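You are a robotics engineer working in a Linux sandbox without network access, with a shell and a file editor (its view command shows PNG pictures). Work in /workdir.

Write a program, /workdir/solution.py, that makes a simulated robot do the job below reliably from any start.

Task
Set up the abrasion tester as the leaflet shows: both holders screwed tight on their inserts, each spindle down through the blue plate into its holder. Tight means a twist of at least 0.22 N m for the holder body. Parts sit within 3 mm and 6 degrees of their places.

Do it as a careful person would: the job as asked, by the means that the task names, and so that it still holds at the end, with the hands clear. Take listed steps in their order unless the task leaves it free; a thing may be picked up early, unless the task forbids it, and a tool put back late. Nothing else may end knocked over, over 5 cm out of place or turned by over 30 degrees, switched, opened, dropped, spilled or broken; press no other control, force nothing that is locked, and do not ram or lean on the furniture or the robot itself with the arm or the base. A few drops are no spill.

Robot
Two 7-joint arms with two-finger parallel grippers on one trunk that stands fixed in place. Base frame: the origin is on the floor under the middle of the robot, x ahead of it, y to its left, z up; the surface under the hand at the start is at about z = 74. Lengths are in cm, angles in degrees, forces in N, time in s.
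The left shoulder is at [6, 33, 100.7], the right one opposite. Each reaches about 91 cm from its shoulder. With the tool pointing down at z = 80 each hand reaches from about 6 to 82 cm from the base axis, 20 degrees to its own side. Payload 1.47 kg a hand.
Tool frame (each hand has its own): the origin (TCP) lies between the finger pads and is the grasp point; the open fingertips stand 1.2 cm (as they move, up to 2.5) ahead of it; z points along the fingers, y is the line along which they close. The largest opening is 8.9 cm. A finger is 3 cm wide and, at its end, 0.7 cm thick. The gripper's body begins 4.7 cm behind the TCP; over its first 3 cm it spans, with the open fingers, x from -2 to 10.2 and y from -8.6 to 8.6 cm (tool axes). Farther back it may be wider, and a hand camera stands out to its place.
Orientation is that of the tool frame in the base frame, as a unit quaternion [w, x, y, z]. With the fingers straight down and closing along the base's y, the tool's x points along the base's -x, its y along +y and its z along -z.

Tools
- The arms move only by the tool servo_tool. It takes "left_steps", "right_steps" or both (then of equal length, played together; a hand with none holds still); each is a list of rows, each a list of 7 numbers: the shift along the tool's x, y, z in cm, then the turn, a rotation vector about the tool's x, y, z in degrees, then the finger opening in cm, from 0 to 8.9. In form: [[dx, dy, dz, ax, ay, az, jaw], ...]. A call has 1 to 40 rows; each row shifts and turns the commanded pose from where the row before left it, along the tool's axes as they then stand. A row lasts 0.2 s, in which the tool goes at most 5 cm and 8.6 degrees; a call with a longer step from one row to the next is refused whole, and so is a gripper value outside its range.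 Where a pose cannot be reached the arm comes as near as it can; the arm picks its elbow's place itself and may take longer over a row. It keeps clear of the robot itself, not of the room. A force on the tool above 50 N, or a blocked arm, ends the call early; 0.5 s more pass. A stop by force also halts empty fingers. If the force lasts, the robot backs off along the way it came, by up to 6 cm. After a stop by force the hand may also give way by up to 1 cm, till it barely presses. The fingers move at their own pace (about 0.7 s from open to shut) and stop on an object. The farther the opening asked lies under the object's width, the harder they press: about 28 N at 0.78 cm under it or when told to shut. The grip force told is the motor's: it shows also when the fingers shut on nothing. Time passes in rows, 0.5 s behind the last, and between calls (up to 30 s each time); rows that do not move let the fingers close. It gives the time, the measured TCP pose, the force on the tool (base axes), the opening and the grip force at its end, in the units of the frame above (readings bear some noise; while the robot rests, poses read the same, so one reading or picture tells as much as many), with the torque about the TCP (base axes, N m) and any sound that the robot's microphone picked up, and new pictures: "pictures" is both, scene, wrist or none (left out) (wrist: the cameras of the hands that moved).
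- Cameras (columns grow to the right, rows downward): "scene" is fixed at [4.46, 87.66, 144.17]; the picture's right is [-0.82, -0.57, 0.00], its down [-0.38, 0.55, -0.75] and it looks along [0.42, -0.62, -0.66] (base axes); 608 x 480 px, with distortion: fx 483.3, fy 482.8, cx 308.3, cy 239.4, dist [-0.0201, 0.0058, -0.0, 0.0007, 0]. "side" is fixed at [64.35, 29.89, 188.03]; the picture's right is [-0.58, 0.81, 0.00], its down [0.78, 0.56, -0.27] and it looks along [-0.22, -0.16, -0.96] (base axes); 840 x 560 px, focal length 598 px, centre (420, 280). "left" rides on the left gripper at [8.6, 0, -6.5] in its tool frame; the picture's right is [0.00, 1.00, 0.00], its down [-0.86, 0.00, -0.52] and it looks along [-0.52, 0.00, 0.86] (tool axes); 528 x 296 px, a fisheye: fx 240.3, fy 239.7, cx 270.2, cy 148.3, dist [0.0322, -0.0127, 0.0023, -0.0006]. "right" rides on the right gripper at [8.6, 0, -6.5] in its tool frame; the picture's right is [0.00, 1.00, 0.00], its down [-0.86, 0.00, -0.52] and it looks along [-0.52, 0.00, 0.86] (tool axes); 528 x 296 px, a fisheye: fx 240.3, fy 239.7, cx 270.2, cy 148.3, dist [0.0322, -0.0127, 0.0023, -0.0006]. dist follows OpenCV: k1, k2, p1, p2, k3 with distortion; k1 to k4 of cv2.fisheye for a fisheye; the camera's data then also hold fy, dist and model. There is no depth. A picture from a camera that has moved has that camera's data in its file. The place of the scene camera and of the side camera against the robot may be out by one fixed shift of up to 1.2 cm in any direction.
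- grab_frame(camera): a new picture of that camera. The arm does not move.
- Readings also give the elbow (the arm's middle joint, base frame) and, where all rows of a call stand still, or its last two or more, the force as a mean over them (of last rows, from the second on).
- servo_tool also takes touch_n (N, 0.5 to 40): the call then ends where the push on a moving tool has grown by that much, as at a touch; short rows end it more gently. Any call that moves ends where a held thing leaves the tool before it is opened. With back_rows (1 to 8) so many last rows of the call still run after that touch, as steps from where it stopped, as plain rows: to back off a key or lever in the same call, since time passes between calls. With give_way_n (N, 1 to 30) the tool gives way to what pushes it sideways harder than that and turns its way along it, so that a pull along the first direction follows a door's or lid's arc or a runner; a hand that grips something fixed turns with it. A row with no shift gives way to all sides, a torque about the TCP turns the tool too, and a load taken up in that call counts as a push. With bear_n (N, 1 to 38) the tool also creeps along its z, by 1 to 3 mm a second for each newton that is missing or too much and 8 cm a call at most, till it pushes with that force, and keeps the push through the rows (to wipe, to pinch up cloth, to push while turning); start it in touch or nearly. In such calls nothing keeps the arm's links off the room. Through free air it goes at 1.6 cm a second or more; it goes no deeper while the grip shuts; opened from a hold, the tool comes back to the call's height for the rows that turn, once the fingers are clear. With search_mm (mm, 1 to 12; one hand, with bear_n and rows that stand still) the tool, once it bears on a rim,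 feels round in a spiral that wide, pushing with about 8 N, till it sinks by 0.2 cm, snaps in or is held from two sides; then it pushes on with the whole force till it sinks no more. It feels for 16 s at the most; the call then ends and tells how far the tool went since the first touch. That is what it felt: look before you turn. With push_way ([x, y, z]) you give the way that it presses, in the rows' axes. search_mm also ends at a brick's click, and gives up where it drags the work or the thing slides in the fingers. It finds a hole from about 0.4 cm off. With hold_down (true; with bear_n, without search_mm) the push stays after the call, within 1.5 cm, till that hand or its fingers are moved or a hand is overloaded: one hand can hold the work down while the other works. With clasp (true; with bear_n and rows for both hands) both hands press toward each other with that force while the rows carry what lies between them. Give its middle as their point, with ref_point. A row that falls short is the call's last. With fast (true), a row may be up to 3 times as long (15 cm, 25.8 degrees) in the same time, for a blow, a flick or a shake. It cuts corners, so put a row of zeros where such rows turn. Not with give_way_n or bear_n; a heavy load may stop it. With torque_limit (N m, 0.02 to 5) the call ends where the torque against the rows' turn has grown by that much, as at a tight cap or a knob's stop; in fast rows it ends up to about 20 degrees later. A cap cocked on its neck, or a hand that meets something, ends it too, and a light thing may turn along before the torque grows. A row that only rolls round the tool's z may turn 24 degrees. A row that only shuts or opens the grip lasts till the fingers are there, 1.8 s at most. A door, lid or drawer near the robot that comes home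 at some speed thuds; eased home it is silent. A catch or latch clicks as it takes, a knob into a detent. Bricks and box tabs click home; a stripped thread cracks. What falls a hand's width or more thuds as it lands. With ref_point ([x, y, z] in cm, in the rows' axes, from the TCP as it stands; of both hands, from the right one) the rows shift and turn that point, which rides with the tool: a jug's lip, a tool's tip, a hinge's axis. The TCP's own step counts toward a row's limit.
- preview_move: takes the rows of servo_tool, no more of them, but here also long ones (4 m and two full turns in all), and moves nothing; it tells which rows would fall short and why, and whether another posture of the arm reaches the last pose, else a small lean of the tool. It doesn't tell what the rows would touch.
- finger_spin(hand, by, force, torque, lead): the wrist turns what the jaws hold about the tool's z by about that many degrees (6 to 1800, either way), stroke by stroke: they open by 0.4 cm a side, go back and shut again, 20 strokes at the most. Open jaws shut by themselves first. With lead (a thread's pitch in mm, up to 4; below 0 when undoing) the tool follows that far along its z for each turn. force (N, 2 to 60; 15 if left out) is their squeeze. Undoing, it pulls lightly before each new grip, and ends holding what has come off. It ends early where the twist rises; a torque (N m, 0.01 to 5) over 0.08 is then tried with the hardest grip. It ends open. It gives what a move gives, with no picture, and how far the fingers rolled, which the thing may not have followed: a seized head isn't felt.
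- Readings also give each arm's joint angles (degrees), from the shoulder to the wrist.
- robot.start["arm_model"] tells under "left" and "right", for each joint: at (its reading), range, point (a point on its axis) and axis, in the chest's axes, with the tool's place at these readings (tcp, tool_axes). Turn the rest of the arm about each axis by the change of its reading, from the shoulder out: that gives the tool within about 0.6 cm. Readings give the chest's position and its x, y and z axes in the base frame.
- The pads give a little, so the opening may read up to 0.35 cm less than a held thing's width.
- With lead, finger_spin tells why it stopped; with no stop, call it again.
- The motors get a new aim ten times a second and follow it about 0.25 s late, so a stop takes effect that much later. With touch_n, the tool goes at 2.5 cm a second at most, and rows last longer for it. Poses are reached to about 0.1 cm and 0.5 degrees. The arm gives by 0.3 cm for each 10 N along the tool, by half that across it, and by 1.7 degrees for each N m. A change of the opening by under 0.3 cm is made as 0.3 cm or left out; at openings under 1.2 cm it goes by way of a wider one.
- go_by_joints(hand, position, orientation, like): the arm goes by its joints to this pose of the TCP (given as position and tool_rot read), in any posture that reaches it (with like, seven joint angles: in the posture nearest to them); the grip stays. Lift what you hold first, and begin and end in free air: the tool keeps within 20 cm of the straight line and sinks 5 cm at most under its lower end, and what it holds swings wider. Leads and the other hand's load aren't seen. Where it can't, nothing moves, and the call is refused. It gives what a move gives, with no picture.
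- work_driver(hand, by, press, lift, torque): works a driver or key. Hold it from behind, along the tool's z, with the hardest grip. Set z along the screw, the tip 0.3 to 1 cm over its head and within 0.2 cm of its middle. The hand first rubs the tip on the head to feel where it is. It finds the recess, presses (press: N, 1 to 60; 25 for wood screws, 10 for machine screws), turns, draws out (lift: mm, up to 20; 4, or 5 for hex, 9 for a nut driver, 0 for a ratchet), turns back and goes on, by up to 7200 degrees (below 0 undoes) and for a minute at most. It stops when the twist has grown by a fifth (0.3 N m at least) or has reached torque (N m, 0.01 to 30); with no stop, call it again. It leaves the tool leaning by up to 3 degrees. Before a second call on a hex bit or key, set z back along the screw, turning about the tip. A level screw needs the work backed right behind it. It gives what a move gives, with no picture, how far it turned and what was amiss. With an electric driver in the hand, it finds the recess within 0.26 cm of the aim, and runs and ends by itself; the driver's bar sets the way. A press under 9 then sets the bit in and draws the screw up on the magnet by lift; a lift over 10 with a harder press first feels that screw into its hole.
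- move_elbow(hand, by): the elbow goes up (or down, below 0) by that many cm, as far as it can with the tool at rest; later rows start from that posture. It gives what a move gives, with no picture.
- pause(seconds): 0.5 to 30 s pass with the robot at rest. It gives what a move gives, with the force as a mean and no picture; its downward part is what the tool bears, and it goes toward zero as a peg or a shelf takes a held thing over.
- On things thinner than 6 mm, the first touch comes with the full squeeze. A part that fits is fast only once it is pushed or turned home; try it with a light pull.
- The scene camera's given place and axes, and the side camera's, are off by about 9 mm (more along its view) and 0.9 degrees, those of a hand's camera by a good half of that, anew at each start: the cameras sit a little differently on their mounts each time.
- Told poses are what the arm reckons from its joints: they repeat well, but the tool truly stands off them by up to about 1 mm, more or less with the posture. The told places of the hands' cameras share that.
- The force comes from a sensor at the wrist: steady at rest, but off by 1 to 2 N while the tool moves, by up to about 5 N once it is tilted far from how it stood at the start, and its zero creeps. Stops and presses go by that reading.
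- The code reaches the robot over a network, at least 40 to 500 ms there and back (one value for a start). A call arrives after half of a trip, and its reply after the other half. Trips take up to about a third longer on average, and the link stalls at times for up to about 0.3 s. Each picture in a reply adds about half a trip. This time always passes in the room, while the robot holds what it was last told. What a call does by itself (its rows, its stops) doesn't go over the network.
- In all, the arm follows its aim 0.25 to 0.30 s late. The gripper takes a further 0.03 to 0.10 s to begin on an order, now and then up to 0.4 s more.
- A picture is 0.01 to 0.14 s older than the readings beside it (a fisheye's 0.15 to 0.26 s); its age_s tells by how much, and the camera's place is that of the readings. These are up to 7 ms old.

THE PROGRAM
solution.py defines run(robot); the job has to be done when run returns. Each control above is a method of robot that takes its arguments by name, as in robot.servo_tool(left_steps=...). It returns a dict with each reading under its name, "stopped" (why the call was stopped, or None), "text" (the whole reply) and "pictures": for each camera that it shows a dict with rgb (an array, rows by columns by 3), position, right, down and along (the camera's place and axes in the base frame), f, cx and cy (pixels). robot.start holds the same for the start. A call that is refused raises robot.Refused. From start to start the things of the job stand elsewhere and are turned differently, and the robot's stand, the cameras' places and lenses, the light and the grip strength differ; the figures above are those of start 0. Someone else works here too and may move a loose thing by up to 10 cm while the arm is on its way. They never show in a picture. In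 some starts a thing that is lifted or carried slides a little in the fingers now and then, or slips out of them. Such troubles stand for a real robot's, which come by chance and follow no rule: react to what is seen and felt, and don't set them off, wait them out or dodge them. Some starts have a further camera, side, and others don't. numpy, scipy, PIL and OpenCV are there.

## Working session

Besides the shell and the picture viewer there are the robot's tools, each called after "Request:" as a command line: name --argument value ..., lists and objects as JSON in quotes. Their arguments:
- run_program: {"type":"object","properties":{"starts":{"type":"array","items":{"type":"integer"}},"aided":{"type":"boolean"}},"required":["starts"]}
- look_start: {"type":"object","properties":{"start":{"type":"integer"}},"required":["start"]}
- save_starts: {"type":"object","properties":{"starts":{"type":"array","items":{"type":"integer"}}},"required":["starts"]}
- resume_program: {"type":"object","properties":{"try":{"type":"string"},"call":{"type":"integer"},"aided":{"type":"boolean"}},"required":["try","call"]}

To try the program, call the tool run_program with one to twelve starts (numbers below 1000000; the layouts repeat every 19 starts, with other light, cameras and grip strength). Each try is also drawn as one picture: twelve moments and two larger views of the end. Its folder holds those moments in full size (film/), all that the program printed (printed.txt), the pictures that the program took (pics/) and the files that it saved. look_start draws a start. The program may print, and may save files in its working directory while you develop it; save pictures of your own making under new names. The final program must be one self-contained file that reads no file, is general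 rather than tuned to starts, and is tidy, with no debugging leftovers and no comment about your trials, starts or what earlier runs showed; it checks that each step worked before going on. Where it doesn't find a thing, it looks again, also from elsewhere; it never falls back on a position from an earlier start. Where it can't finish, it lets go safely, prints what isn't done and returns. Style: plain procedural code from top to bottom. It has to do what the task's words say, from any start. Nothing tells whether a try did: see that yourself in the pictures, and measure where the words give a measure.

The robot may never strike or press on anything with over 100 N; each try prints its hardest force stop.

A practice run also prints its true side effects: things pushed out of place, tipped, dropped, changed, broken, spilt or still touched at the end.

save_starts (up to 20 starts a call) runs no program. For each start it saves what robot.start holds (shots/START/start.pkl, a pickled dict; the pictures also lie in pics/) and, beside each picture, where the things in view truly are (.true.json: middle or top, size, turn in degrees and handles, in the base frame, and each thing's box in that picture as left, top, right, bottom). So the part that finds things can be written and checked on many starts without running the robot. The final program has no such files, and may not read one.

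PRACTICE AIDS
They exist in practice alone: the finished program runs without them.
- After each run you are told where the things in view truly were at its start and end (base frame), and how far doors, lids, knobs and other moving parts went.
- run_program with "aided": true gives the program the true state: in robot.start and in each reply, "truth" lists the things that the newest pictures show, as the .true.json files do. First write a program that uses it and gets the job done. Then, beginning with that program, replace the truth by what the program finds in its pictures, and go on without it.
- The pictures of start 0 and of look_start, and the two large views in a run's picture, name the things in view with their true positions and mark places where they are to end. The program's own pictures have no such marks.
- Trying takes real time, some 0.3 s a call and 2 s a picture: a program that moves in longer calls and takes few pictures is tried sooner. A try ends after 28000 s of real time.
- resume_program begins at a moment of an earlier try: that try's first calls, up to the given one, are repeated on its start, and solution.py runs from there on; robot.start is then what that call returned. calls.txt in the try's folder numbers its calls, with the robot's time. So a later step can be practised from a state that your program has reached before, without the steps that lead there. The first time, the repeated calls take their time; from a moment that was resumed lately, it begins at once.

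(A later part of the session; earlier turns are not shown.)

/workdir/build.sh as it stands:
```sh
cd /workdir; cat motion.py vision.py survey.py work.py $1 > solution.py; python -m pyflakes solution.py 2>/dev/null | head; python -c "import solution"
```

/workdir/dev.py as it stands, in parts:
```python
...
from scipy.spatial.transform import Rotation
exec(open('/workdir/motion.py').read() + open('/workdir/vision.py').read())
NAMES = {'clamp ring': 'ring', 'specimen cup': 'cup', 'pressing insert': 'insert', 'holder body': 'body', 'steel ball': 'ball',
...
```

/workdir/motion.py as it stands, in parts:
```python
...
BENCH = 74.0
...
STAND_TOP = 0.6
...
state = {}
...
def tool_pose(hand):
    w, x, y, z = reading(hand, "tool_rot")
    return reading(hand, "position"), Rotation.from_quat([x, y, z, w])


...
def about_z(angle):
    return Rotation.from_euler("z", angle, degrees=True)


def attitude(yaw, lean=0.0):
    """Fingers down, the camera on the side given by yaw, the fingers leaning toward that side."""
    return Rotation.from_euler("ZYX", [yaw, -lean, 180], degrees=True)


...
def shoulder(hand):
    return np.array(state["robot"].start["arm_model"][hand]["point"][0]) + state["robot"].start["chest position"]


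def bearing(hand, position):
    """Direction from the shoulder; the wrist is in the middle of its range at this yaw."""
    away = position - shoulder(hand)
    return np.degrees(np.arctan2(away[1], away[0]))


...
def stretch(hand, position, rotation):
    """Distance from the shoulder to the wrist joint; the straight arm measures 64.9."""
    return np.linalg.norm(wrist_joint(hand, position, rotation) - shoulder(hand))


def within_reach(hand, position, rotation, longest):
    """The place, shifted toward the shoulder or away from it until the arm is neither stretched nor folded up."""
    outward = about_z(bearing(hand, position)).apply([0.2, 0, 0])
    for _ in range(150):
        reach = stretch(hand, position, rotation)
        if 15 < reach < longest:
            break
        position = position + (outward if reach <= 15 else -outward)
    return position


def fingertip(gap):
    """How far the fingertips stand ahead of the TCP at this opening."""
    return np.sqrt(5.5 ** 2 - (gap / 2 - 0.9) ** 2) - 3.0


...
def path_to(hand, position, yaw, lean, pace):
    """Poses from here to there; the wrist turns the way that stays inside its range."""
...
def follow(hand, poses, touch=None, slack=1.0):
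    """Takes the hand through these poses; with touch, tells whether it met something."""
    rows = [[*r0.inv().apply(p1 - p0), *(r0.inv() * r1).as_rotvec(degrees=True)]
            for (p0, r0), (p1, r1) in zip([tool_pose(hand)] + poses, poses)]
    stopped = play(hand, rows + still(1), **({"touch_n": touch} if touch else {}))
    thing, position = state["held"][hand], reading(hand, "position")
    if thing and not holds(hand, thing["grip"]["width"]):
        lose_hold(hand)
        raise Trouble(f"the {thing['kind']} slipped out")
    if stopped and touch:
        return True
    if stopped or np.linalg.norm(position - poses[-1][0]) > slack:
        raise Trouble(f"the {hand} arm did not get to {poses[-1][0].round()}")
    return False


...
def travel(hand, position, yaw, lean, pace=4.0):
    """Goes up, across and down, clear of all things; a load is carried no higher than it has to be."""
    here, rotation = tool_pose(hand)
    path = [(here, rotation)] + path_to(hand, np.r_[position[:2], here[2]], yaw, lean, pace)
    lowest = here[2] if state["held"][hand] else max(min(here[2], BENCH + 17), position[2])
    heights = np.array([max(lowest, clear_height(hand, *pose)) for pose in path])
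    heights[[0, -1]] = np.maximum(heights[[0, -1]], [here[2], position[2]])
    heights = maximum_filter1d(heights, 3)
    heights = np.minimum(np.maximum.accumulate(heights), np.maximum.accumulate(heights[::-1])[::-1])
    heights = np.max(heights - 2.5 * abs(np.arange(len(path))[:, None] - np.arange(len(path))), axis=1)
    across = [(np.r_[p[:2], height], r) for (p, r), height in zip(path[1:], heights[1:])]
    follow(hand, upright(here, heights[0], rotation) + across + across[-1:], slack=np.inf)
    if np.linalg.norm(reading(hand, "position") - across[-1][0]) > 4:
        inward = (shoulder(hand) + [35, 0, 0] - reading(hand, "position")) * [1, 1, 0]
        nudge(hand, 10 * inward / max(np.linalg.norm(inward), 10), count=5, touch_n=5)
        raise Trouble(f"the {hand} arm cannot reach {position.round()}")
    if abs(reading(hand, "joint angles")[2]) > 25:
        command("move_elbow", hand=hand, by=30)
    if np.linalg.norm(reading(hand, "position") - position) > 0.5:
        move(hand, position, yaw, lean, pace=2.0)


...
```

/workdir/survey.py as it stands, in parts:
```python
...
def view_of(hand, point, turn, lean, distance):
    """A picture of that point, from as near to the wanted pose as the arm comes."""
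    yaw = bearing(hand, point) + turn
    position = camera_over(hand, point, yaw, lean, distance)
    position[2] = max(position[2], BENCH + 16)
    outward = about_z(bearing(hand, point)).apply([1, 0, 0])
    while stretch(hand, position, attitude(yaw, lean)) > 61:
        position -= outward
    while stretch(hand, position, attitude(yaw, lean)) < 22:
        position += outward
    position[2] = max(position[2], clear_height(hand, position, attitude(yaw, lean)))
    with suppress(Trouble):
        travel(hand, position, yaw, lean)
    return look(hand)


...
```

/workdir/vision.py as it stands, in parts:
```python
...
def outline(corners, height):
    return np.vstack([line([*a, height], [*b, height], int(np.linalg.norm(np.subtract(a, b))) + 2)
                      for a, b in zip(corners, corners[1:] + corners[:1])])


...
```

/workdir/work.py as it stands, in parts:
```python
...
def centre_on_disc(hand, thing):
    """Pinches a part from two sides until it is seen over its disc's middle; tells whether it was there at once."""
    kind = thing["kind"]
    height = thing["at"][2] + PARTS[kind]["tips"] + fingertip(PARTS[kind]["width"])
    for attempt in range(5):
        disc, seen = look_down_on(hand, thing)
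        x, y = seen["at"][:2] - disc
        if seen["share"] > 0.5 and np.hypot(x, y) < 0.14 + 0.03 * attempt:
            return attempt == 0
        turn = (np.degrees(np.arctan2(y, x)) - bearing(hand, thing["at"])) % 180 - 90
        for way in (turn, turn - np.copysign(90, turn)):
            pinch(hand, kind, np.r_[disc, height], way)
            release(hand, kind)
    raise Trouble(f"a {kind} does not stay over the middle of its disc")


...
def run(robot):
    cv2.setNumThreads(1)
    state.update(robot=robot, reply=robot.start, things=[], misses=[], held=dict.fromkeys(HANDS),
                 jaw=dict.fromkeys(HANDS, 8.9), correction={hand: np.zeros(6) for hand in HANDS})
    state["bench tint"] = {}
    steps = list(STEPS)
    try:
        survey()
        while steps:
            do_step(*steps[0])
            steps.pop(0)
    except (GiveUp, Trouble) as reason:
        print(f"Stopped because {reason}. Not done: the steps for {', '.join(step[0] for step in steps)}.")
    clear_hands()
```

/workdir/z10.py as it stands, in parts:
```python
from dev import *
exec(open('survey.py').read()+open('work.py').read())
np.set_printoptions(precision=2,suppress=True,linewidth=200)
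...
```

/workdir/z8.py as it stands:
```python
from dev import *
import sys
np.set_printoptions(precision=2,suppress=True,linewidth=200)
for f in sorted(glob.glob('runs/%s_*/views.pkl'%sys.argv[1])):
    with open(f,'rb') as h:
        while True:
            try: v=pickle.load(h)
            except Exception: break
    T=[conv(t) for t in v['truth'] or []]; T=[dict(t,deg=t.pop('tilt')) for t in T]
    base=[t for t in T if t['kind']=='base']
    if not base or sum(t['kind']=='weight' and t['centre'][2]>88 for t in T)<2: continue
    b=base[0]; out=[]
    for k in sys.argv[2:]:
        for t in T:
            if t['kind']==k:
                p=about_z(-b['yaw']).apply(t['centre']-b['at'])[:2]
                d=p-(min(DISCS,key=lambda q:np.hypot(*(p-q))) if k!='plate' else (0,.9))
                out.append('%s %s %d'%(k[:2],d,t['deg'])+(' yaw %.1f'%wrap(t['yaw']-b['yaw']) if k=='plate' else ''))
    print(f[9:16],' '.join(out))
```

```bash
cd /workdir; python - <<'E'
m=open('motion.py').read()
a=m.index("def within_reach"); b=m.index("def fingertip(gap)")
m=m[:a]+'''def within_reach(hand, position, rotation, shortest, longest):
    """The place, shifted toward the shoulder or away from it until the arm's stretch lies between these two."""
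    outward = about_z(bearing(hand, position)).apply([0.2, 0, 0])
    for _ in range(200):
        reach = stretch(hand, position, rotation)
        if shortest < reach < longest:
            break
        position = position + (outward if reach <= shortest else -outward)
    return position


'''+m[b:]
m=m.replace('''    rows = [[*r0.inv().apply(p1 - p0), *(r0.inv() * r1).as_rotvec(degrees=True)]
            for (p0, r0), (p1, r1) in zip([tool_pose(hand)] + poses, poses)]
''','''    rows = []
    for (p0, r0), (p1, r1) in zip([tool_pose(hand)] + poses, poses):
        pieces = int(np.linalg.norm(p1 - p0) / 4.9) + 1
        rows += [np.r_[r0.inv().apply(p1 - p0), (r0.inv() * r1).as_rotvec(degrees=True)] / pieces] * pieces
''')
m=m.replace('''    path = [(here, rotation)] + path_to(hand, np.r_[position[:2], here[2]], yaw, lean, pace)
    lowest = here[2] if state["held"][hand] else max(min(here[2], BENCH + 17), position[2])
''','''    lowest = here[2] if state["held"][hand] else max(min(here[2], BENCH + 17), position[2])
    path = [(here, rotation)] + [(within_reach(hand, np.r_[p[:2], max(lowest, BENCH + 14)], r, 0, 63.8), r)
                                 for p, r in path_to(hand, np.r_[position[:2], here[2]], yaw, lean, pace)]
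''')
m=m.replace('''        inward = (shoulder(hand) + [35, 0, 0]''','''        state["misses"].append((hand, position, yaw, lean))
        inward = (shoulder(hand) + [35, 0, 0]''')
open('motion.py','w').write(m)
s=open('survey.py').read()
s=s.replace('''    outward = about_z(bearing(hand, point)).apply([1, 0, 0])
    while stretch(hand, position, attitude(yaw, lean)) > 61:
        position -= outward
    while stretch(hand, position, attitude(yaw, lean)) < 22:
        position += outward
''','''    position = within_reach(hand, position, attitude(yaw, lean), 22, 60.5)
''')
open('survey.py','w').write(s)
w=open('work.py').read()
w=w.replace('seen["share"] > 0.5 and np.hypot(x, y)','seen["share"] > 0.35 and np.hypot(x, y)')
w=w.replace("except (GiveUp, Trouble) as reason:","except Exception as reason:")
open('work.py','w').write(w)
E
sed -n '/^def travel/,/^def arm_astray/p' motion.py; grep -n '"stand"' vision.py; sed -n '/^def edges_of/,/^def pixels_and_normals/p' vision.py
```

```text
def travel(hand, position, yaw, lean, pace=4.0):
    """Goes up, across and down, clear of all things; a load is carried no higher than it has to be."""
    here, rotation = tool_pose(hand)
    lowest = here[2] if state["held"][hand] else max(min(here[2], BENCH + 17), position[2])
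    path = [(here, rotation)] + [(within_reach(hand, np.r_[p[:2], max(lowest, BENCH + 14)], r, 0, 63.8), r)
                                 for p, r in path_to(hand, np.r_[position[:2], here[2]], yaw, lean, pace)]
    heights = np.array([max(lowest, clear_height(hand, *pose)) for pose in path])
    heights[[0, -1]] = np.maximum(heights[[0, -1]], [here[2], position[2]])
    heights = maximum_filter1d(heights, 3)
    heights = np.minimum(np.maximum.accumulate(heights), np.maximum.accumulate(heights[::-1])[::-1])
    heights = np.max(heights - 2.5 * abs(np.arange(len(path))[:, None] - np.arange(len(path))), axis=1)
    across = [(np.r_[p[:2], height], r) for (p, r), height in zip(path[1:], heights[1:])]
    follow(hand, upright(here, heights[0], rotation) + across + across[-1:], slack=np.inf)
    if np.linalg.norm(reading(hand, "position") - across[-1][0]) > 4:
        state["misses"].append((hand, position, yaw, lean))
        inward = (shoulder(hand) + [35, 0, 0] - reading(hand, "position")) * [1, 1, 0]
        nudge(hand, 10 * inward / max(np.linalg.norm(inward), 10), count=5, touch_n=5)
        raise Trouble(f"the {hand} arm cannot reach {position.round()}")
    if abs(reading(hand, "joint angles")[2]) > 25:
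        command("move_elbow", hand=hand, by=30)
    if np.linalg.norm(reading(hand, "position") - position) > 0.5:
        move(hand, position, yaw, lean, pace=2.0)


def arm_astray(hand, by):
116:    "stand": [patch("dark", 0.6, 0.1, half_x=10.8, half_y=2.4), patch("teal", 0, 1.5, 0.4, half_x=11.2, half_y=2.8)]
166:    step, yaws = (0.6, np.arange(0, 360, 3)) if kind in ("base", "leaflet", "stand", "plate") else (0.25, [0])
168:    taken = [b for thing in known for b in blocks_of(thing)[thing["kind"] == "stand":]]
176:    for thing, stand in itertools.product(found, [t for t in known if t["kind"] == "stand"]):
271:    if kind == "stand":
def edges_of(kind, eye):
    """The edges that a thing shows to an eye, both in the thing's own frame."""
    if kind == "base":
        sides = [line([-14, y, 3.17], [14, y, 3.17], 24) for y in (-9.3, 9.3) if eye[1] / y < 0.8]
        ends = [line([x, -8, 3.17], [x, 8, 3.17], 14) for x in (-15.8, 15.8) if eye[0] / x < 0.9]
        return np.vstack(sides + ends + [circle(4.95, 4.8, x, y) for x, y in DISCS]
                         + [drum(eye, 1.27, 7.3, 8.4, x, y) for x, y in BALL_CUPS]
                         + [drum(eye, 1.47, 8.3, 9.15, x, y) for x, y in CRANKS]
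                         + [circle(0.3, 3.5, x, y) for x in (-14.8, 14.8) for y in (-8.3, 8.3)])
    if kind == "plate":
        return np.vstack([outline(PLATE_OUTLINE, 0.44), slot(5.5, 5.05, 0), slot(-5.5, 5.05, 0), slot(0, 3.82, 90)]
                         + [circle(1.18, 2.57, x, -2.9) for x in (-7.8, 7.8)])
    if kind == "stand":
        return outline([(11.2, 2.8), (11.2, -2.8), (-11.2, -2.8), (-11.2, 2.8)], STAND_TOP)
    if kind == "ball":
        # What stands out on the polished ball is the mirrored horizon.
        middle = np.array([0, 0, 0.95])
        normals = circle(2, 0) / 2 + (eye - middle) / np.linalg.norm(eye - middle)
        return middle + 0.95 * normals / np.linalg.norm(normals, axis=-1, keepdims=True)
    return round_edges(kind, eye)


def edges_in(view, thing):
    edges = edges_of(thing["kind"], orientation(thing).inv().apply(camera_of(view)[0] - thing["at"]))
    return edges[edges[:, 0, 2] > HIDDEN_BELOW.get(thing["kind"], -1)] if slant(thing) < 1 else edges


def pixels_and_normals(view, edges, correction=None):
```

```bash
cd /workdir; python - <<'E'
v=open('vision.py').read()
v=v.replace('''    if kind == "stand":
        return outline([(11.2, 2.8), (11.2, -2.8), (-11.2, -2.8), (-11.2, 2.8)], STAND_TOP)
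''','')
open('vision.py','w').write(v)
E
sh build.sh aided.py; python mock.py | tail -3; cat drill2.py
```

```text
324 0 TROUBLE a weight does not stay over the middle of its disc
325 0 GIVEUP a weight does not stay over the middle of its disc



import random
_play = play
def play(hand, rows, **options):
    thing = state['held'][hand]
    if thing and LOG.get('drop') is not None and sys._getframe(2).f_code.co_name == 'travel':
        k = min(int(LOG.pop('drop') * len(rows)), len(rows) - 1)
        if k > 36: _play(hand, rows[:k - 10]); rows = rows[k - 10:]; k = 10
        jaw = state['jaw'][hand]; state['jaw'][hand] = thing['grip']['width'] + 2.5
        rows = [[*map(float, r), jaw if i < k else state['jaw'][hand]] for i, r in enumerate((rows + still(3))[:k + 2])]
        command('servo_tool', **{hand + '_steps': rows})
        note('DROPPED', thing['kind'], 'row', k, reading(hand, 'position'))
        return None
    return _play(hand, rows, **options)
def maybe_drop(r, thing, grip):
    if 'rng' not in LOG: LOG['rng'] = random.Random(int(state['robot'].start['pictures']['scene']['rgb'].sum()))
    LOG.pop('drop', None)
    if not thing.get('dropped') and LOG['rng'].random() < 0.36:
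        LOG['drop'] = LOG['rng'].uniform(0.3, 1.0); thing['dropped'] = True
logged('pick', maybe_drop)
```

Request:
run_program --starts '[115,121,122,123,124,125,126,127,128,129,130,131]' --aided true

```text
start 115: the program ran to its end; ended at 1571 s after 716 calls; force stops 0; side effects: none; picture: runs/045_start115/film.png
truly, at the start (base frame, cm): abrasion tester base middle [60.0, 26.9, 79.4], turned -179.0 degrees; guide plate middle [73.5, 58.9, 75.6], turned -21.0 degrees; steel ball middle [70.6, 7.0, 74.9], turned -56.0 degrees; steel ball middle [78.2, 10.3, 74.9], turned 122.0 degrees; steel ball middle [66.1, 3.4, 74.9], turned -36.0 degrees; clamp ring middle [49.7, 45.3, 74.7], turned -82.0 degrees; specimen cup middle [81.0, -16.9, 74.7], turned -177.0 degrees; pressing insert middle [55.3, 12.1, 74.9], turned -176.0 degrees; spindle middle [73.5, -13.2, 79.4], turned -90.0 degrees; loading weight middle [47.8, 10.7, 75.3], turned -120.0 degrees; clamp ring middle [45.9, 68.8, 74.7], turned -44.0 degrees; specimen cup middle [51.8, -17.5, 74.7], turned 154.0 degrees; pressing insert middle [71.4, -24.7, 74.9], turned -46.0 degrees; spindle middle [73.5, -17.8, 79.4], turned -90.0 degrees; loading weight middle [65.0, -14.0, 75.3], turned 173.0 degrees; holder body middle [45.7, -6.3, 75.6], turned 3.0 degrees
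truly, at the end (base frame, cm): abrasion tester base middle [60.0, 26.9, 79.4], turned -179.0 degrees; guide plate middle [60.1, 26.0, 85.2], turned -179.0 degrees; steel ball middle [59.9, 30.9, 82.6], turned -43.0 degrees; steel ball middle [71.3, 21.5, 82.6], turned 112.0 degrees; steel ball middle [48.9, 20.9, 82.6], turned -12.0 degrees; clamp ring middle [52.2, 28.9, 78.1], turned -101.0 degrees; specimen cup middle [52.3, 28.8, 79.5], turned -20.0 degrees; pressing insert middle [67.9, 28.9, 80.0], turned -115.0 degrees; spindle middle [68.0, 29.1, 86.5], turned -60.0 degrees; loading weight middle [52.3, 28.8, 89.2], turned -69.0 degrees; clamp ring middle [67.8, 29.1, 78.1], turned -94.0 degrees; specimen cup middle [67.9, 29.0, 79.5], turned 175.0 degrees; pressing insert middle [52.3, 28.8, 80.0], turned 31.0 degrees; spindle middle [52.3, 28.9, 86.5], turned -50.0 degrees; loading weight middle [68.0, 29.1, 89.2], turned -156.0 degrees; holder body middle [67.9, 29.0, 81.2], turned 70.0 degrees

start 121: the program ran to its end; ended at 1469 s after 748 calls; force stops 0; side effects: none; picture: runs/045_start121/film.png
truly, at the start (base frame, cm): abrasion tester base middle [49.1, 12.0, 79.4], turned 175.0 degrees; guide plate middle [67.1, 49.2, 75.6], turned 160.0 degrees; steel ball middle [39.1, -6.2, 74.9], turned -117.0 degrees; steel ball middle [38.6, -11.4, 74.9], turned 83.0 degrees; steel ball middle [34.5, -18.7, 74.9], turned 108.0 degrees; clamp ring middle [43.5, 35.5, 74.7], turned -4.0 degrees; specimen cup middle [48.6, -19.7, 74.7], turned 39.0 degrees; pressing insert middle [49.2, -38.5, 74.9], turned -98.0 degrees; spindle middle [63.9, -16.9, 79.4], turned -98.0 degrees; loading weight middle [81.9, -18.6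, 75.3], turned 139.0 degrees; clamp ring middle [38.9, 56.6, 74.7], turned -91.0 degrees; specimen cup middle [54.1, -5.3, 74.7], turned 137.0 degrees; pressing insert middle [35.6, -35.1, 74.9], turned 173.0 degrees; spindle middle [63.3, -21.5, 79.4], turned -98.0 degrees; loading weight middle [49.7, -28.5, 75.3], turned -117.0 degrees; holder body middle [36.4, -25.3, 75.6], turned 77.0 degrees
truly, at the end (base frame, cm): abrasion tester base middle [49.1, 12.0, 79.4], turned 175.0 degrees; guide plate middle [49.1, 11.1, 85.2], turned 175.0 degrees; steel ball middle [37.4, 7.2, 82.6], turned -98.0 degrees; steel ball middle [59.7, 5.3, 82.6], turned 113.0 degrees; steel ball middle [49.4, 15.9, 82.6], turned 148.0 degrees; clamp ring middle [57.1, 13.3, 78.1], turned -35.0 degrees; specimen cup middle [41.6, 14.7, 79.5], turned 96.0 degrees; pressing insert middle [57.2, 13.3, 80.0], turned 15.0 degrees; spindle middle [41.6, 14.7, 86.5], turned -98.0 degrees; loading weight middle [57.1, 13.3, 89.2], turned 149.0 degrees; clamp ring middle [41.6, 14.8, 78.1], turned -151.0 degrees; specimen cup middle [57.1, 13.3, 79.5], turned -180.0 degrees; pressing insert middle [41.6, 14.7, 80.0], turned -82.0 degrees; spindle middle [57.2, 13.3, 86.5], turned -68.0 degrees; loading weight middle [41.6, 14.7, 89.2], turned -76.0 degrees; holder body middle [57.1, 13.3, 81.2], turned 172.0 degrees

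start 122: the program ran to its end; ended at 1403 s after 668 calls; force stops 0; side effects: none; picture: runs/045_start122/film.png
truly, at the start (base frame, cm): abrasion tester base middle [43.0, 12.0, 79.4], turned -90.0 degrees; guide plate middle [62.2, 48.9, 75.6], turned 179.0 degrees; steel ball middle [62.0, 8.2, 74.9], turned 44.0 degrees; steel ball middle [27.6, -17.0, 74.9], turned -174.0 degrees; steel ball middle [46.7, -20.9, 74.9], turned -89.0 degrees; clamp ring middle [35.1, 41.0, 74.7], turned 85.0 degrees; specimen cup middle [28.3, 22.7, 74.7], turned 94.0 degrees; pressing insert middle [28.6, 3.4, 74.9], turned -34.0 degrees; spindle middle [58.5, -23.2, 79.4], turned -90.0 degrees; loading weight middle [37.2, -9.9, 75.3], turned -66.0 degrees; clamp ring middle [37.3, 60.0, 74.7], turned 152.0 degrees; specimen cup middle [58.7, 0.2, 74.7], turned 129.0 degrees; pressing insert middle [40.4, -21.8, 74.9], turned 93.0 degrees; spindle middle [58.5, -27.8, 79.4], turned -90.0 degrees; loading weight middle [33.6, -17.9, 75.3], turned 170.0 degrees; holder body middle [48.1, -29.6, 75.6], turned -24.0 degrees
truly, at the end (base frame, cm): abrasion tester base middle [43.0, 12.0, 79.4], turned -90.0 degrees; guide plate middle [43.9, 12.1, 85.2], turned -90.0 degrees; steel ball middle [48.8, 23.2, 82.6], turned 104.0 degrees; steel ball middle [39.0, 12.0, 82.6], turned -174.0 degrees; steel ball middle [48.7, 0.8, 82.6], turned -49.0 degrees; clamp ring middle [41.1, 4.2, 78.1], turned -45.0 degrees; specimen cup middle [41.1, 19.9, 79.5], turned 143.0 degrees; pressing insert middle [41.1, 19.9, 80.0], turned 23.0 degrees; spindle middle [41.0, 4.3, 86.5], turned -100.0 degrees; loading weight middle [41.1, 19.9, 89.2], turned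 -16.0 degrees; clamp ring middle [41.0, 19.7, 78.1], turned 90.0 degrees; specimen cup middle [41.0, 4.2, 79.5], turned 148.0 degrees; pressing insert middle [40.9, 4.2, 80.0], turned 155.0 degrees; spindle middle [41.1, 19.9, 86.5], turned -41.0 degrees; loading weight middle [41.0, 4.3, 89.2], turned -171.0 degrees; holder body middle [41.0, 4.2, 81.2], turned 66.0 degrees

start 123: the program ran to its end; ended at 1611 s after 743 calls; force stops 0; side effects: none; picture: runs/045_start123/film.png
truly, at the start (base frame, cm): abrasion tester base middle [36.3, 26.7, 79.4], turned -88.0 degrees; guide plate middle [52.1, 62.8, 75.6], turned -87.0 degrees; steel ball middle [52.6, 25.7, 74.9], turned 68.0 degrees; steel ball middle [23.8, -1.4, 74.9], turned -116.0 degrees; steel ball middle [23.4, 4.0, 74.9], turned -65.0 degrees; clamp ring middle [33.7, 51.7, 74.7], turned -96.0 degrees; specimen cup middle [24.0, -12.1, 74.7], turned -179.0 degrees; pressing insert middle [22.1, 24.8, 74.9], turned -12.0 degrees; spindle middle [52.6, -8.6, 79.4], turned -92.0 degrees; loading weight middle [32.9, -5.4, 75.3], turned -144.0 degrees; clamp ring middle [33.7, 72.8, 74.7], turned 163.0 degrees; specimen cup middle [35.3, -25.5, 74.7], turned 61.0 degrees; pressing insert middle [60.6, -4.9, 74.9], turned -24.0 degrees; spindle middle [52.5, -13.2, 79.4], turned -92.0 degrees; loading weight middle [45.1, -21.7, 75.3], turned -27.0 degrees; holder body middle [42.3, 3.6, 75.6], turned 104.0 degrees
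truly, at the end (base frame, cm): abrasion tester base middle [36.3, 26.7, 79.4], turned -88.0 degrees; guide plate middle [37.2, 26.6, 85.2], turned -88.0 degrees; steel ball middle [41.7, 38.0, 82.6], turned 87.0 degrees; steel ball middle [32.4, 26.5, 82.6], turned -106.0 degrees; steel ball middle [42.5, 15.6, 82.6], turned -55.0 degrees; clamp ring middle [34.1, 34.4, 78.1], turned -128.0 degrees; specimen cup middle [34.0, 34.4, 79.5], turned -52.0 degrees; pressing insert middle [34.0, 34.4, 80.0], turned -5.0 degrees; spindle middle [33.9, 34.3, 86.5], turned -50.0 degrees; loading weight middle [34.0, 34.3, 89.2], turned -94.0 degrees; clamp ring middle [34.6, 18.8, 78.1], turned 124.0 degrees; specimen cup middle [34.5, 18.7, 79.5], turned 151.0 degrees; pressing insert middle [34.5, 18.7, 80.0], turned 65.0 degrees; spindle middle [34.6, 18.7, 86.5], turned -92.0 degrees; loading weight middle [34.6, 18.7, 89.2], turned 14.0 degrees; holder body middle [34.5, 18.7, 81.2], turned 167.0 degrees

start 124: the program ran to its end; ended at 1469 s after 671 calls; force stops 0; side effects: none; picture: runs/045_start124/film.png
truly, at the start (base frame, cm): abrasion tester base middle [53.0, 17.0, 79.4], turned -90.0 degrees; guide plate middle [72.5, 58.5, 75.6], turned -157.0 degrees; steel ball middle [70.0, -4.3, 75.5], turned -98.0 degrees; steel ball middle [78.0, -23.8, 74.9], turned -131.0 degrees; steel ball middle [57.3, -25.4, 74.9], turned -166.0 degrees; clamp ring middle [44.4, 44.8, 74.7], turned -148.0 degrees; specimen cup middle [68.4, 21.1, 74.7], turned -43.0 degrees; pressing insert middle [38.5, 3.0, 74.9], turned 9.0 degrees; spindle middle [68.4, -14.0, 79.4], turned -89.0 degrees; loading weight middle [37.7, 15.5, 75.3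], turned -71.0 degrees; clamp ring middle [46.2, 63.7, 74.7], turned -4.0 degrees; specimen cup middle [65.5, -31.7, 74.7], turned 170.0 degrees; pressing insert middle [57.9, -8.6, 74.9], turned 130.0 degrees; spindle middle [68.4, -18.6, 79.4], turned -89.0 degrees; loading weight middle [55.5, -31.0, 75.3], turned -179.0 degrees; holder body middle [47.4, -29.5, 75.6], turned -46.0 degrees
truly, at the end (base frame, cm): abrasion tester base middle [53.0, 17.0, 79.4], turned -90.0 degrees; guide plate middle [53.9, 17.0, 85.2], turned -90.0 degrees; steel ball middle [58.8, 28.1, 82.6], turned -95.0 degrees; steel ball middle [49.0, 16.9, 82.6], turned -69.0 degrees; steel ball middle [58.8, 5.8, 82.6], turned -166.0 degrees; clamp ring middle [51.0, 9.2, 78.1], turned 172.0 degrees; specimen cup middle [51.0, 24.7, 79.5], turned -4.0 degrees; pressing insert middle [51.0, 24.8, 80.0], turned 50.0 degrees; spindle middle [51.0, 24.7, 86.5], turned -59.0 degrees; loading weight middle [51.0, 24.7, 89.2], turned 79.0 degrees; clamp ring middle [51.0, 24.9, 78.1], turned -44.0 degrees; specimen cup middle [51.0, 9.1, 79.5], turned 161.0 degrees; pressing insert middle [51.1, 9.1, 80.0], turned 175.0 degrees; spindle middle [51.1, 9.2, 86.5], turned -88.0 degrees; loading weight middle [51.1, 9.1, 89.2], turned -139.0 degrees; holder body middle [51.0, 9.1, 81.2], turned 27.0 degrees

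start 125: the program ran to its end; ended at 1474 s after 682 calls; force stops 0; side effects: none; picture: runs/045_start125/film.png
truly, at the start (base frame, cm): abrasion tester base middle [43.5, 23.2, 79.4], turned -93.0 degrees; guide plate middle [57.2, 60.2, 75.6], turned -58.0 degrees; steel ball middle [57.7, 7.9, 74.9], turned 43.0 degrees; steel ball middle [48.7, 3.0, 74.9], turned 145.0 degrees; steel ball middle [33.9, 3.3, 74.9], turned -37.0 degrees; clamp ring middle [33.7, 50.1, 74.7], turned -92.0 degrees; specimen cup middle [27.6, 14.4, 74.7], turned 62.0 degrees; pressing insert middle [27.6, -7.5, 74.9], turned 92.0 degrees; spindle middle [58.5, -13.2, 79.4], turned -90.0 degrees; loading weight middle [48.2, -4.7, 75.3], turned 14.0 degrees; clamp ring middle [32.7, 70.7, 74.7], turned 10.0 degrees; specimen cup middle [32.2, -27.3, 74.7], turned -2.0 degrees; pressing insert middle [36.9, -3.4, 74.9], turned -96.0 degrees; spindle middle [58.5, -17.8, 79.4], turned -90.0 degrees; loading weight middle [50.5, -21.5, 75.3], turned -22.0 degrees; holder body middle [35.5, -17.2, 75.6], turned -150.0 degrees
truly, at the end (base frame, cm): abrasion tester base middle [43.5, 23.2, 79.4], turned -93.0 degrees; guide plate middle [44.3, 23.1, 85.2], turned -93.0 degrees; steel ball middle [49.8, 34.2, 82.6], turned 81.0 degrees; steel ball middle [39.6, 23.4, 82.6], turned -145.0 degrees; steel ball middle [48.5, 11.7, 82.6], turned -37.0 degrees; clamp ring middle [41.1, 15.5, 78.1], turned 178.0 degrees; specimen cup middle [41.0, 15.5, 79.5], turned 54.0 degrees; pressing insert middle [40.9, 15.5, 80.0], turned 161.0 degrees; spindle middle [41.9, 31.0, 86.5], turned -10.0 degrees; loading weight middle [42.0, 31.1, 89.2], turned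 54.0 degrees; clamp ring middle [42.0, 31.1, 78.1], turned -41.0 degrees; specimen cup middle [41.9, 31.0, 79.5], turned 152.0 degrees; pressing insert middle [41.9, 31.0, 80.0], turned 16.0 degrees; spindle middle [41.0, 15.5, 86.5], turned -100.0 degrees; loading weight middle [41.1, 15.5, 89.2], turned 18.0 degrees; holder body middle [41.9, 31.0, 81.2], turned -34.0 degrees

start 126: the program ran to its end; ended at 1558 s after 749 calls; force stops 0; side effects: none; picture: runs/045_start126/film.png
truly, at the start (base frame, cm): abrasion tester base middle [58.0, 27.0, 79.4], turned -90.0 degrees; guide plate middle [76.6, 57.3, 75.6], turned 0.0 degrees; steel ball middle [77.8, 13.5, 74.9], turned -126.0 degrees; steel ball middle [46.6, -5.5, 74.9], turned 162.0 degrees; steel ball middle [81.7, -11.1, 74.9], turned -37.0 degrees; clamp ring middle [54.0, 55.5, 74.7], turned -84.0 degrees; specimen cup middle [46.0, 4.9, 74.7], turned 83.0 degrees; pressing insert middle [51.7, -2.6, 74.9], turned -13.0 degrees; spindle middle [74.7, -6.5, 79.4], turned -92.0 degrees; loading weight middle [63.3, 2.8, 75.3], turned -25.0 degrees; clamp ring middle [55.6, 75.6, 74.7], turned 126.0 degrees; specimen cup middle [73.0, 25.3, 74.7], turned 44.0 degrees; pressing insert middle [43.8, 11.9, 74.9], turned -158.0 degrees; spindle middle [74.6, -11.1, 79.4], turned -92.0 degrees; loading weight middle [66.0, -7.5, 75.3], turned -100.0 degrees; holder body middle [64.9, -21.3, 75.6], turned -13.0 degrees
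truly, at the end (base frame, cm): abrasion tester base middle [58.0, 27.0, 79.4], turned -90.0 degrees; guide plate middle [58.9, 26.9, 85.2], turned -90.0 degrees; steel ball middle [53.9, 27.0, 82.6], turned -127.0 degrees; steel ball middle [63.8, 38.2, 82.6], turned -143.0 degrees; steel ball middle [63.7, 15.7, 82.6], turned -29.0 degrees; clamp ring middle [56.0, 19.2, 78.1], turned -124.0 degrees; specimen cup middle [56.0, 19.1, 79.5], turned 157.0 degrees; pressing insert middle [56.0, 19.2, 80.0], turned 42.0 degrees; spindle middle [55.9, 34.7, 86.5], turned -63.0 degrees; loading weight middle [56.0, 34.8, 89.2], turned 15.0 degrees; clamp ring middle [56.0, 34.8, 78.1], turned 86.0 degrees; specimen cup middle [56.0, 34.7, 79.5], turned 114.0 degrees; pressing insert middle [56.0, 34.7, 80.0], turned -119.0 degrees; spindle middle [56.0, 19.1, 86.5], turned -25.0 degrees; loading weight middle [56.0, 19.2, 89.2], turned -92.0 degrees; holder body middle [56.0, 19.1, 81.2], turned 58.0 degrees

start 127: the program ran to its end; ended at 1446 s after 751 calls; force stops 0; side effects: none; picture: runs/045_start127/film.png
truly, at the start (base frame, cm): abrasion tester base middle [45.2, 28.2, 79.4], turned -10.0 degrees; guide plate middle [62.9, 60.3, 75.6], turned 5.0 degrees; steel ball middle [74.9, -4.6, 74.9], turned -139.0 degrees; steel ball middle [66.3, 0.3, 74.9], turned 32.0 degrees; steel ball middle [27.2, -6.6, 74.9], turned 101.0 degrees; clamp ring middle [34.2, 55.2, 74.7], turned 82.0 degrees; specimen cup middle [33.4, 8.1, 74.7], turned -146.0 degrees; pressing insert middle [36.6, -0.7, 74.9], turned -107.0 degrees; spindle middle [58.5, -8.2, 79.4], turned -90.0 degrees; loading weight middle [49.7, 7.7, 75.3], turned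 38.0 degrees; clamp ring middle [39.6, 74.3, 74.7], turned 13.0 degrees; specimen cup middle [36.5, -7.6, 74.7], turned 171.0 degrees; pressing insert middle [43.0, -1.0, 74.9], turned -169.0 degrees; spindle middle [58.5, -12.8, 79.4], turned -90.0 degrees; loading weight middle [46.9, -21.8, 75.3], turned 75.0 degrees; holder body middle [35.5, -19.4, 75.6], turned 169.0 degrees
truly, at the end (base frame, cm): abrasion tester base middle [45.2, 28.2, 79.4], turned -10.0 degrees; guide plate middle [45.3, 29.2, 85.2], turned -10.0 degrees; steel ball middle [44.6, 24.3, 82.6], turned -98.0 degrees; steel ball middle [35.1, 35.8, 82.6], turned -10.0 degrees; steel ball middle [57.3, 32.1, 82.6], turned 161.0 degrees; clamp ring middle [37.2, 27.5, 78.1], turned 70.0 degrees; specimen cup middle [52.6, 25.0, 79.5], turned -5.0 degrees; pressing insert middle [37.2, 27.6, 80.0], turned 0.0 degrees; spindle middle [52.6, 25.0, 86.5], turned -59.0 degrees; loading weight middle [37.1, 27.7, 89.2], turned 58.0 degrees; clamp ring middle [52.6, 24.9, 78.1], turned -48.0 degrees; specimen cup middle [37.2, 27.6, 79.5], turned -154.0 degrees; pressing insert middle [52.6, 25.0, 80.0], turned -76.0 degrees; spindle middle [37.1, 27.6, 86.5], turned 30.0 degrees; loading weight middle [52.5, 25.0, 89.2], turned 118.0 degrees; holder body middle [52.6, 25.0, 81.2], turned -88.0 degrees

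start 128: the program ran to its end; ended at 1289 s after 660 calls; force stops 0; side effects: none; picture: runs/045_start128/film.png
truly, at the start (base frame, cm): abrasion tester base middle [47.2, 14.3, 79.4], turned -4.0 degrees; guide plate middle [65.8, 50.4, 75.6], turned 80.0 degrees; steel ball middle [56.4, -23.3, 74.9], turned 100.0 degrees; steel ball middle [34.6, -10.2, 74.9], turned 12.0 degrees; steel ball middle [51.0, -5.7, 74.9], turned 146.0 degrees; clamp ring middle [39.9, 34.9, 74.7], turned -92.0 degrees; specimen cup middle [34.0, -34.4, 74.7], turned 39.0 degrees; pressing insert middle [42.0, -37.2, 74.9], turned -156.0 degrees; spindle middle [63.5, -24.5, 79.4], turned -93.0 degrees; loading weight middle [60.3, -2.9, 75.3], turned 4.0 degrees; clamp ring middle [46.6, 55.9, 74.7], turned 157.0 degrees; specimen cup middle [44.4, -5.8, 74.7], turned -180.0 degrees; pressing insert middle [41.6, -17.7, 74.9], turned -177.0 degrees; spindle middle [63.3, -29.1, 79.4], turned -93.0 degrees; loading weight middle [50.3, -25.9, 75.3], turned -8.0 degrees; holder body middle [41.1, -26.3, 75.6], turned 65.0 degrees
truly, at the end (base frame, cm): abrasion tester base middle [47.2, 14.3, 79.4], turned -4.0 degrees; guide plate middle [47.2, 15.3, 85.2], turned -4.0 degrees; steel ball middle [36.5, 20.9, 82.6], turned 130.0 degrees; steel ball middle [58.9, 19.2, 82.6], turned 63.0 degrees; steel ball middle [47.0, 10.5, 82.6], turned 167.0 degrees; clamp ring middle [39.3, 12.9, 78.1], turned -171.0 degrees; specimen cup middle [39.2, 12.9, 79.5], turned -152.0 degrees; pressing insert middle [39.2, 12.9, 80.0], turned -35.0 degrees; spindle middle [39.2, 13.0, 86.5], turned -102.0 degrees; loading weight middle [54.9, 11.8, 89.2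], turned 34.0 degrees; clamp ring middle [54.9, 11.8, 78.1], turned 107.0 degrees; specimen cup middle [54.9, 11.8, 79.5], turned -25.0 degrees; pressing insert middle [54.9, 11.9, 80.0], turned -85.0 degrees; spindle middle [54.9, 11.9, 86.5], turned -53.0 degrees; loading weight middle [39.3, 13.0, 89.2], turned 33.0 degrees; holder body middle [39.2, 12.9, 81.2], turned 157.0 degrees

start 129: the program ran to its end; ended at 1507 s after 695 calls; force stops 0; side effects: none; picture: runs/045_start129/film.png
truly, at the start (base frame, cm): abrasion tester base middle [40.5, 25.3, 79.4], turned 2.0 degrees; guide plate middle [60.5, 60.9, 75.6], turned -102.0 degrees; steel ball middle [44.3, 11.6, 74.9], turned -175.0 degrees; steel ball middle [59.6, 18.3, 74.9], turned 143.0 degrees; steel ball middle [32.5, 4.4, 74.9], turned 53.0 degrees; clamp ring middle [42.8, 44.0, 74.7], turned 78.0 degrees; specimen cup middle [24.8, 9.9, 74.7], turned 116.0 degrees; pressing insert middle [49.6, 9.4, 74.9], turned -124.0 degrees; spindle middle [56.1, -14.6, 79.4], turned -97.0 degrees; loading weight middle [38.3, 3.5, 75.3], turned 0.0 degrees; clamp ring middle [42.8, 63.0, 74.7], turned 178.0 degrees; specimen cup middle [42.2, -3.9, 74.7], turned 110.0 degrees; pressing insert middle [33.3, -4.5, 74.9], turned 8.0 degrees; spindle middle [55.5, -19.1, 79.4], turned -97.0 degrees; loading weight middle [45.9, -14.5, 75.3], turned -113.0 degrees; holder body middle [37.0, -12.0, 75.6], turned -178.0 degrees
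truly, at the end (base frame, cm): abrasion tester base middle [40.5, 25.3, 79.4], turned 2.0 degrees; guide plate middle [40.5, 26.2, 85.2], turned 1.0 degrees; steel ball middle [29.1, 30.7, 82.6], turned -175.0 degrees; steel ball middle [40.7, 21.2, 82.6], turned -77.0 degrees; steel ball middle [51.6, 31.3, 82.6], turned 81.0 degrees; clamp ring middle [32.8, 23.1, 78.1], turned 58.0 degrees; specimen cup middle [32.8, 23.1, 79.5], turned -153.0 degrees; pressing insert middle [48.4, 23.4, 80.0], turned -68.0 degrees; spindle middle [48.4, 23.5, 86.5], turned -67.0 degrees; loading weight middle [32.7, 23.1, 89.2], turned 20.0 degrees; clamp ring middle [48.4, 23.5, 78.1], turned 127.0 degrees; specimen cup middle [48.4, 23.5, 79.5], turned -86.0 degrees; pressing insert middle [32.8, 23.1, 80.0], turned 83.0 degrees; spindle middle [32.8, 23.1, 86.5], turned -80.0 degrees; loading weight middle [48.4, 23.5, 89.2], turned -73.0 degrees; holder body middle [32.8, 23.1, 81.2], turned -102.0 degrees

start 130: the program ran to its end; ended at 1483 s after 699 calls; force stops 0; side effects: none; picture: runs/045_start130/film.png
truly, at the start (base frame, cm): abrasion tester base middle [49.0, 17.6, 79.4], turned -90.0 degrees; guide plate middle [70.7, 55.4, 75.6], turned -40.0 degrees; steel ball middle [66.1, 0.9, 74.9], turned -47.0 degrees; steel ball middle [62.9, 19.6, 74.9], turned 120.0 degrees; steel ball middle [70.1, -8.7, 74.9], turned 60.0 degrees; clamp ring middle [43.0, 43.0, 74.7], turned -83.0 degrees; specimen cup middle [41.7, -9.8, 74.7], turned 169.0 degrees; pressing insert middle [34.1, -9.8, 74.9], turned -11.0 degrees; spindle middle [63.5, -18.2, 79.4], turned -90.0 degrees; loading weight middle [52.8, -12.7, 75.3], turned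 141.0 degrees; clamp ring middle [42.5, 61.2, 74.7], turned -148.0 degrees; specimen cup middle [33.9, 9.6, 74.7], turned 2.0 degrees; pressing insert middle [31.9, -21.0, 74.9], turned -157.0 degrees; spindle middle [63.5, -22.8, 79.4], turned -90.0 degrees; loading weight middle [39.7, -20.7, 75.3], turned -167.0 degrees; holder body middle [42.9, -34.1, 75.6], turned 79.0 degrees
truly, at the end (base frame, cm): abrasion tester base middle [49.0, 17.6, 79.4], turned -90.0 degrees; guide plate middle [49.9, 17.6, 85.2], turned -90.0 degrees; steel ball middle [44.9, 17.5, 82.6], turned 104.0 degrees; steel ball middle [54.8, 6.4, 82.6], turned 40.0 degrees; clamp ring middle [47.0, 25.4, 78.1], turned -103.0 degrees; specimen cup middle [47.0, 25.3, 79.5], turned -81.0 degrees; pressing insert middle [47.1, 9.7, 80.0], turned 65.0 degrees; spindle middle [47.1, 9.7, 86.5], turned -101.0 degrees; loading weight middle [47.1, 9.7, 89.2], turned 170.0 degrees; clamp ring middle [47.1, 9.8, 78.1], turned 143.0 degrees; specimen cup middle [47.1, 9.7, 79.5], turned 38.0 degrees; pressing insert middle [47.0, 25.3, 80.0], turned -79.0 degrees; spindle middle [47.0, 25.3, 86.5], turned -50.0 degrees; loading weight middle [46.9, 25.4, 89.2], turned -116.0 degrees; holder body middle [47.1, 9.7, 81.2], turned 164.0 degrees; holder body middle [47.0, 25.3, 81.2], turned -170.0 degrees

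start 131: the program ran to its end; ended at 1361 s after 652 calls; force stops 0; side effects: none; picture: runs/045_start131/film.png
truly, at the start (base frame, cm): abrasion tester base middle [47.7, 13.3, 79.4], turned -86.0 degrees; guide plate middle [70.8, 45.4, 75.6], turned 11.0 degrees; steel ball middle [46.2, -9.9, 74.9], turned 8.0 degrees; steel ball middle [65.3, -8.0, 75.5], turned 94.0 degrees; steel ball middle [59.1, -34.0, 74.9], turned 145.0 degrees; clamp ring middle [44.3, 38.2, 74.7], turned -91.0 degrees; specimen cup middle [52.9, -13.1, 74.7], turned 97.0 degrees; pressing insert middle [46.1, -36.2, 74.9], turned -40.0 degrees; spindle middle [63.7, -21.3, 79.4], turned -89.0 degrees; loading weight middle [44.5, -25.1, 75.3], turned -63.0 degrees; clamp ring middle [36.4, 59.8, 74.7], turned 130.0 degrees; specimen cup middle [35.5, -15.3, 74.7], turned 26.0 degrees; pressing insert middle [71.0, -33.9, 74.9], turned 36.0 degrees; spindle middle [63.7, -25.9, 79.4], turned -89.0 degrees; loading weight middle [63.9, 2.8, 75.3], turned 76.0 degrees; holder body middle [60.5, -40.6, 75.6], turned -135.0 degrees
truly, at the end (base frame, cm): abrasion tester base middle [47.7, 13.3, 79.4], turned -86.0 degrees; guide plate middle [48.6, 13.4, 85.2], turned -86.0 degrees; steel ball middle [52.8, 24.8, 82.6], turned 54.0 degrees; steel ball middle [43.6, 12.9, 82.6], turned 57.0 degrees; steel ball middle [54.1, 2.4, 82.6], turned -147.0 degrees; clamp ring middle [45.2, 21.0, 78.1], turned -123.0 degrees; specimen cup middle [46.2, 5.4, 79.5], turned 80.0 degrees; pressing insert middle [46.2, 5.5, 80.0], turned 58.0 degrees; spindle middle [46.1, 5.4, 86.5], turned -110.0 degrees; loading weight middle [46.1, 5.5, 89.2], turned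 -123.0 degrees; clamp ring middle [46.2, 5.4, 78.1], turned 59.0 degrees; specimen cup middle [45.3, 21.0, 79.5], turned 151.0 degrees; pressing insert middle [45.2, 20.9, 80.0], turned 120.0 degrees; spindle middle [45.2, 21.1, 86.5], turned -53.0 degrees; loading weight middle [45.3, 21.1, 89.2], turned -163.0 degrees; holder body middle [45.3, 21.0, 81.2], turned -48.0 degrees
```

```bash
cd /workdir; cp solution.py old/sol045.py; python z8.py 045 ring cup insert body plate spindle weight | sed 's/  */ /g' | cut -c1-330; grep -h -E "TROUBLE|GIVEUP|ODD" runs/045_*/out.txt | cut -d' ' -f3- | sed -E 's/\[[^]]*\]//g' | cut -c1-120 | sort | uniq -c | sort -rn | head -20; grep -h "tight" runs/045_*/out.txt | awk '{print $4}' | sort | uniq -c
```

```text
start11 ri [-0.04 -0.14] 0 ri [-0.04 -0.06] 0 cu [-0.13 -0.03] 0 cu [-0.14 0.04] 0 in [-0.13 0.14] 0 in [-0.13 -0.03] 0 bo [-0.14 0.04] 0 pl [-0.08 0. ] 0 yaw 0.0 sp [-0.24 -0.06] 0 sp [-0.14 -0.13] 0 we [-0.13 -0.03] 0 we [-0.24 -0.06] 0
start12 ri [-0.06 0.01] 0 ri [-0.08 -0.14] 0 cu [-0.09 -0.04] 0 cu [-0.06 0.01] 0 in [-0.16 -0. ] 0 in [-0.09 -0.04] 0 bo [-0.06 0.01] 0 pl [-0.08 -0. ] 0 yaw 0.0 sp [-0.09 -0.04] 0 sp [-0.16 -0. ] 0 we [-0.06 0.01] 0 we [-0.09 -0.04] 0
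start12 ri [0. 0.1] 0 ri [0.1 0. ] 0 cu [-0.1 0.1] 0 cu [-0. -0.] 0 in [-0.1 0.1] 0 in [-0. -0.1] 0 bo [-0. -0.] 0 pl [-0.1 -0. ] 0 yaw 0.0 sp [-0.1 -0. ] 0 sp [-0.1 0.1] 0 we [-0.1 0.1] 0 we [-0.1 -0. ] 0
start12 ri [0.03 0.07] 0 ri [0.04 0.03] 0 cu [ 0.02 -0.03] 0 cu [ 0.13 -0.08] 0 in [ 0.02 -0.03] 0 in [ 0.13 -0.08] 0 bo [ 0.13 -0.08] 0 pl [ 0.13 -0. ] 0 yaw 0.0 sp [ 0.12 -0.13] 0 sp [0.14 0.02] 0 we [ 0.12 -0.03] 0 we [0.14 0.02] 0
start12 ri [ 0. -0.] 0 ri [-0.1 0. ] 0 cu [0.1 0. ] 0 cu [ 0.1 -0. ] 0 in [-0. 0.] 0 in [0.1 0.1] 0 bo [ 0.1 -0. ] 0 pl [ 0. -0.] 0 yaw 0.0 sp [0.1 0. ] 1 sp [0. 0.1] 0 we [0.1 0. ] 1 we [0.1 0.1] 0
start12 ri [0.02 0.01] 0 ri [-0.01 0.09] 0 cu [ 0.02 -0.09] 0 cu [ 0.09 -0.01] 0 in [ 0.03 -0.19] 0 in [ 0.09 -0.01] 0 bo [ 0.09 -0.01] 0 pl [ 0.06 -0.1 ] 0 yaw 0.0 sp [ 0.09 -0.01] 0 sp [ 0.02 -0.09] 0 we [-0.01 0.09] 0 we [0.02 0.01] 0
start12 ri [ 0. -0.] 0 ri [0. 0.] 0 cu [ 0.1 -0. ] 0 cu [0.1 0. ] 0 in [ 0. -0.] 0 in [0.1 0. ] 0 bo [ 0.1 -0. ] 0 pl [ 0.1 -0. ] 0 yaw 0.0 sp [ 0.1 -0.1] 0 sp [ 0.1 -0. ] 1 we [0. 0.] 0 we [ 0. -0.] 1
start12 ri [ 0.04 -0.08] 0 ri [0.06 0.04] 0 cu [0.04 0.13] 0 cu [0.03 0.02] 0 in [0.03 0.02] 0 in [0.04 0.13] 0 bo [0.04 0.13] 0 pl [-0.08 0.1 ] 0 yaw 0.0 sp [0.04 0.13] 0 sp [-0.07 0. ] 0 we [-0.09 0.1 ] 0 we [-0.06 0.12] 0
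start12 ri [0.02 0.05] 0 ri [0.06 0.04] 0 cu [-0.08 0.05] 0 cu [0.06 0.04] 0 in [-0.08 0.05] 0 in [0.05 0.14] 0 bo [-0.08 0.05] 0 pl [-0.07 0.1 ] 0 yaw 0.0 sp [-0.09 0.15] 0 sp [0.05 0.14] 0 we [0.06 0.04] 0 we [0.01 0.15] 0
start12 ri [0.03 0.07] 0 ri [ 0.03 -0.07] 0 cu [0.03 0.07] 0 cu [ 0.03 -0.07] 0 in [ 0.03 -0.17] 0 in [0.03 0.07] 0 bo [0.03 0.07] 0 pl [ 0.03 -0. ] 0 yaw -1.0 sp [ 0.03 -0.07] 0 sp [0.03 0.07] 0 we [-0.07 0.07] 0 we [ 0.03 -0.07] 0
start13 ri [0. 0.] 0 ri [0. 0.1] 0 cu [0.1 0. ] 0 cu [0.1 0.1] 0 in [0.1 0.1] 0 in [0.1 0. ] 0 bo [0.1 0.1] 0 pl [ 0. -0.] 0 yaw 0.0 sp [0.1 0.1] 0 sp [0.1 0. ] 1 we [0.1 0.1] 0 we [ 0. -0.1] 1
start13 ri [-0.06 0.04] 0 ri [-0.02 -0.05] 0 cu [-0.02 -0.05] 0 cu [-0.05 0.14] 0 in [-0.12 -0.04] 0 in [0.04 0.04] 0 bo [-0.05 0.14] 0 pl [-0.04 0. ] 0 yaw 0.0 sp [-0.03 -0.15] 0 sp [-0.16 0.05] 0 we [-0.13 -0.14] 0 we [-0.15 0.15] 0
      3 ODD servo_tool stopped in row 7 (right hand): the held thing left the tool; the commanded pose is now the measured one 
      2 TROUBLE the cup slipped out
      2 TROUBLE the cup is not where it was
      2 TROUBLE the body slipped out
      2 ODD servo_tool stopped in row 6 (right hand): the held thing left the tool; the commanded pose is now the measured one 
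      1 TROUBLE the spindle slipped out
      1 TROUBLE the ring slipped out
      1 TROUBLE the right arm cannot reach 
      1 TROUBLE the plate is not where it was
      1 TROUBLE the insert slipped out
      1 TROUBLE the body is not where it was
      1 TROUBLE the ball slipped out
      1 ODD servo_tool stopped in row 5 (left hand): the held thing left the tool; the commanded pose is now the measured one 
      1 ODD servo_tool stopped in row 2 (right hand): the held thing left the tool; the commanded pose is now the measured one 
      1 ODD servo_tool stopped in row 2 (left hand): the held thing left the tool; the commanded pose is now the measured one 
      1 ODD servo_tool None 
     24 True
```

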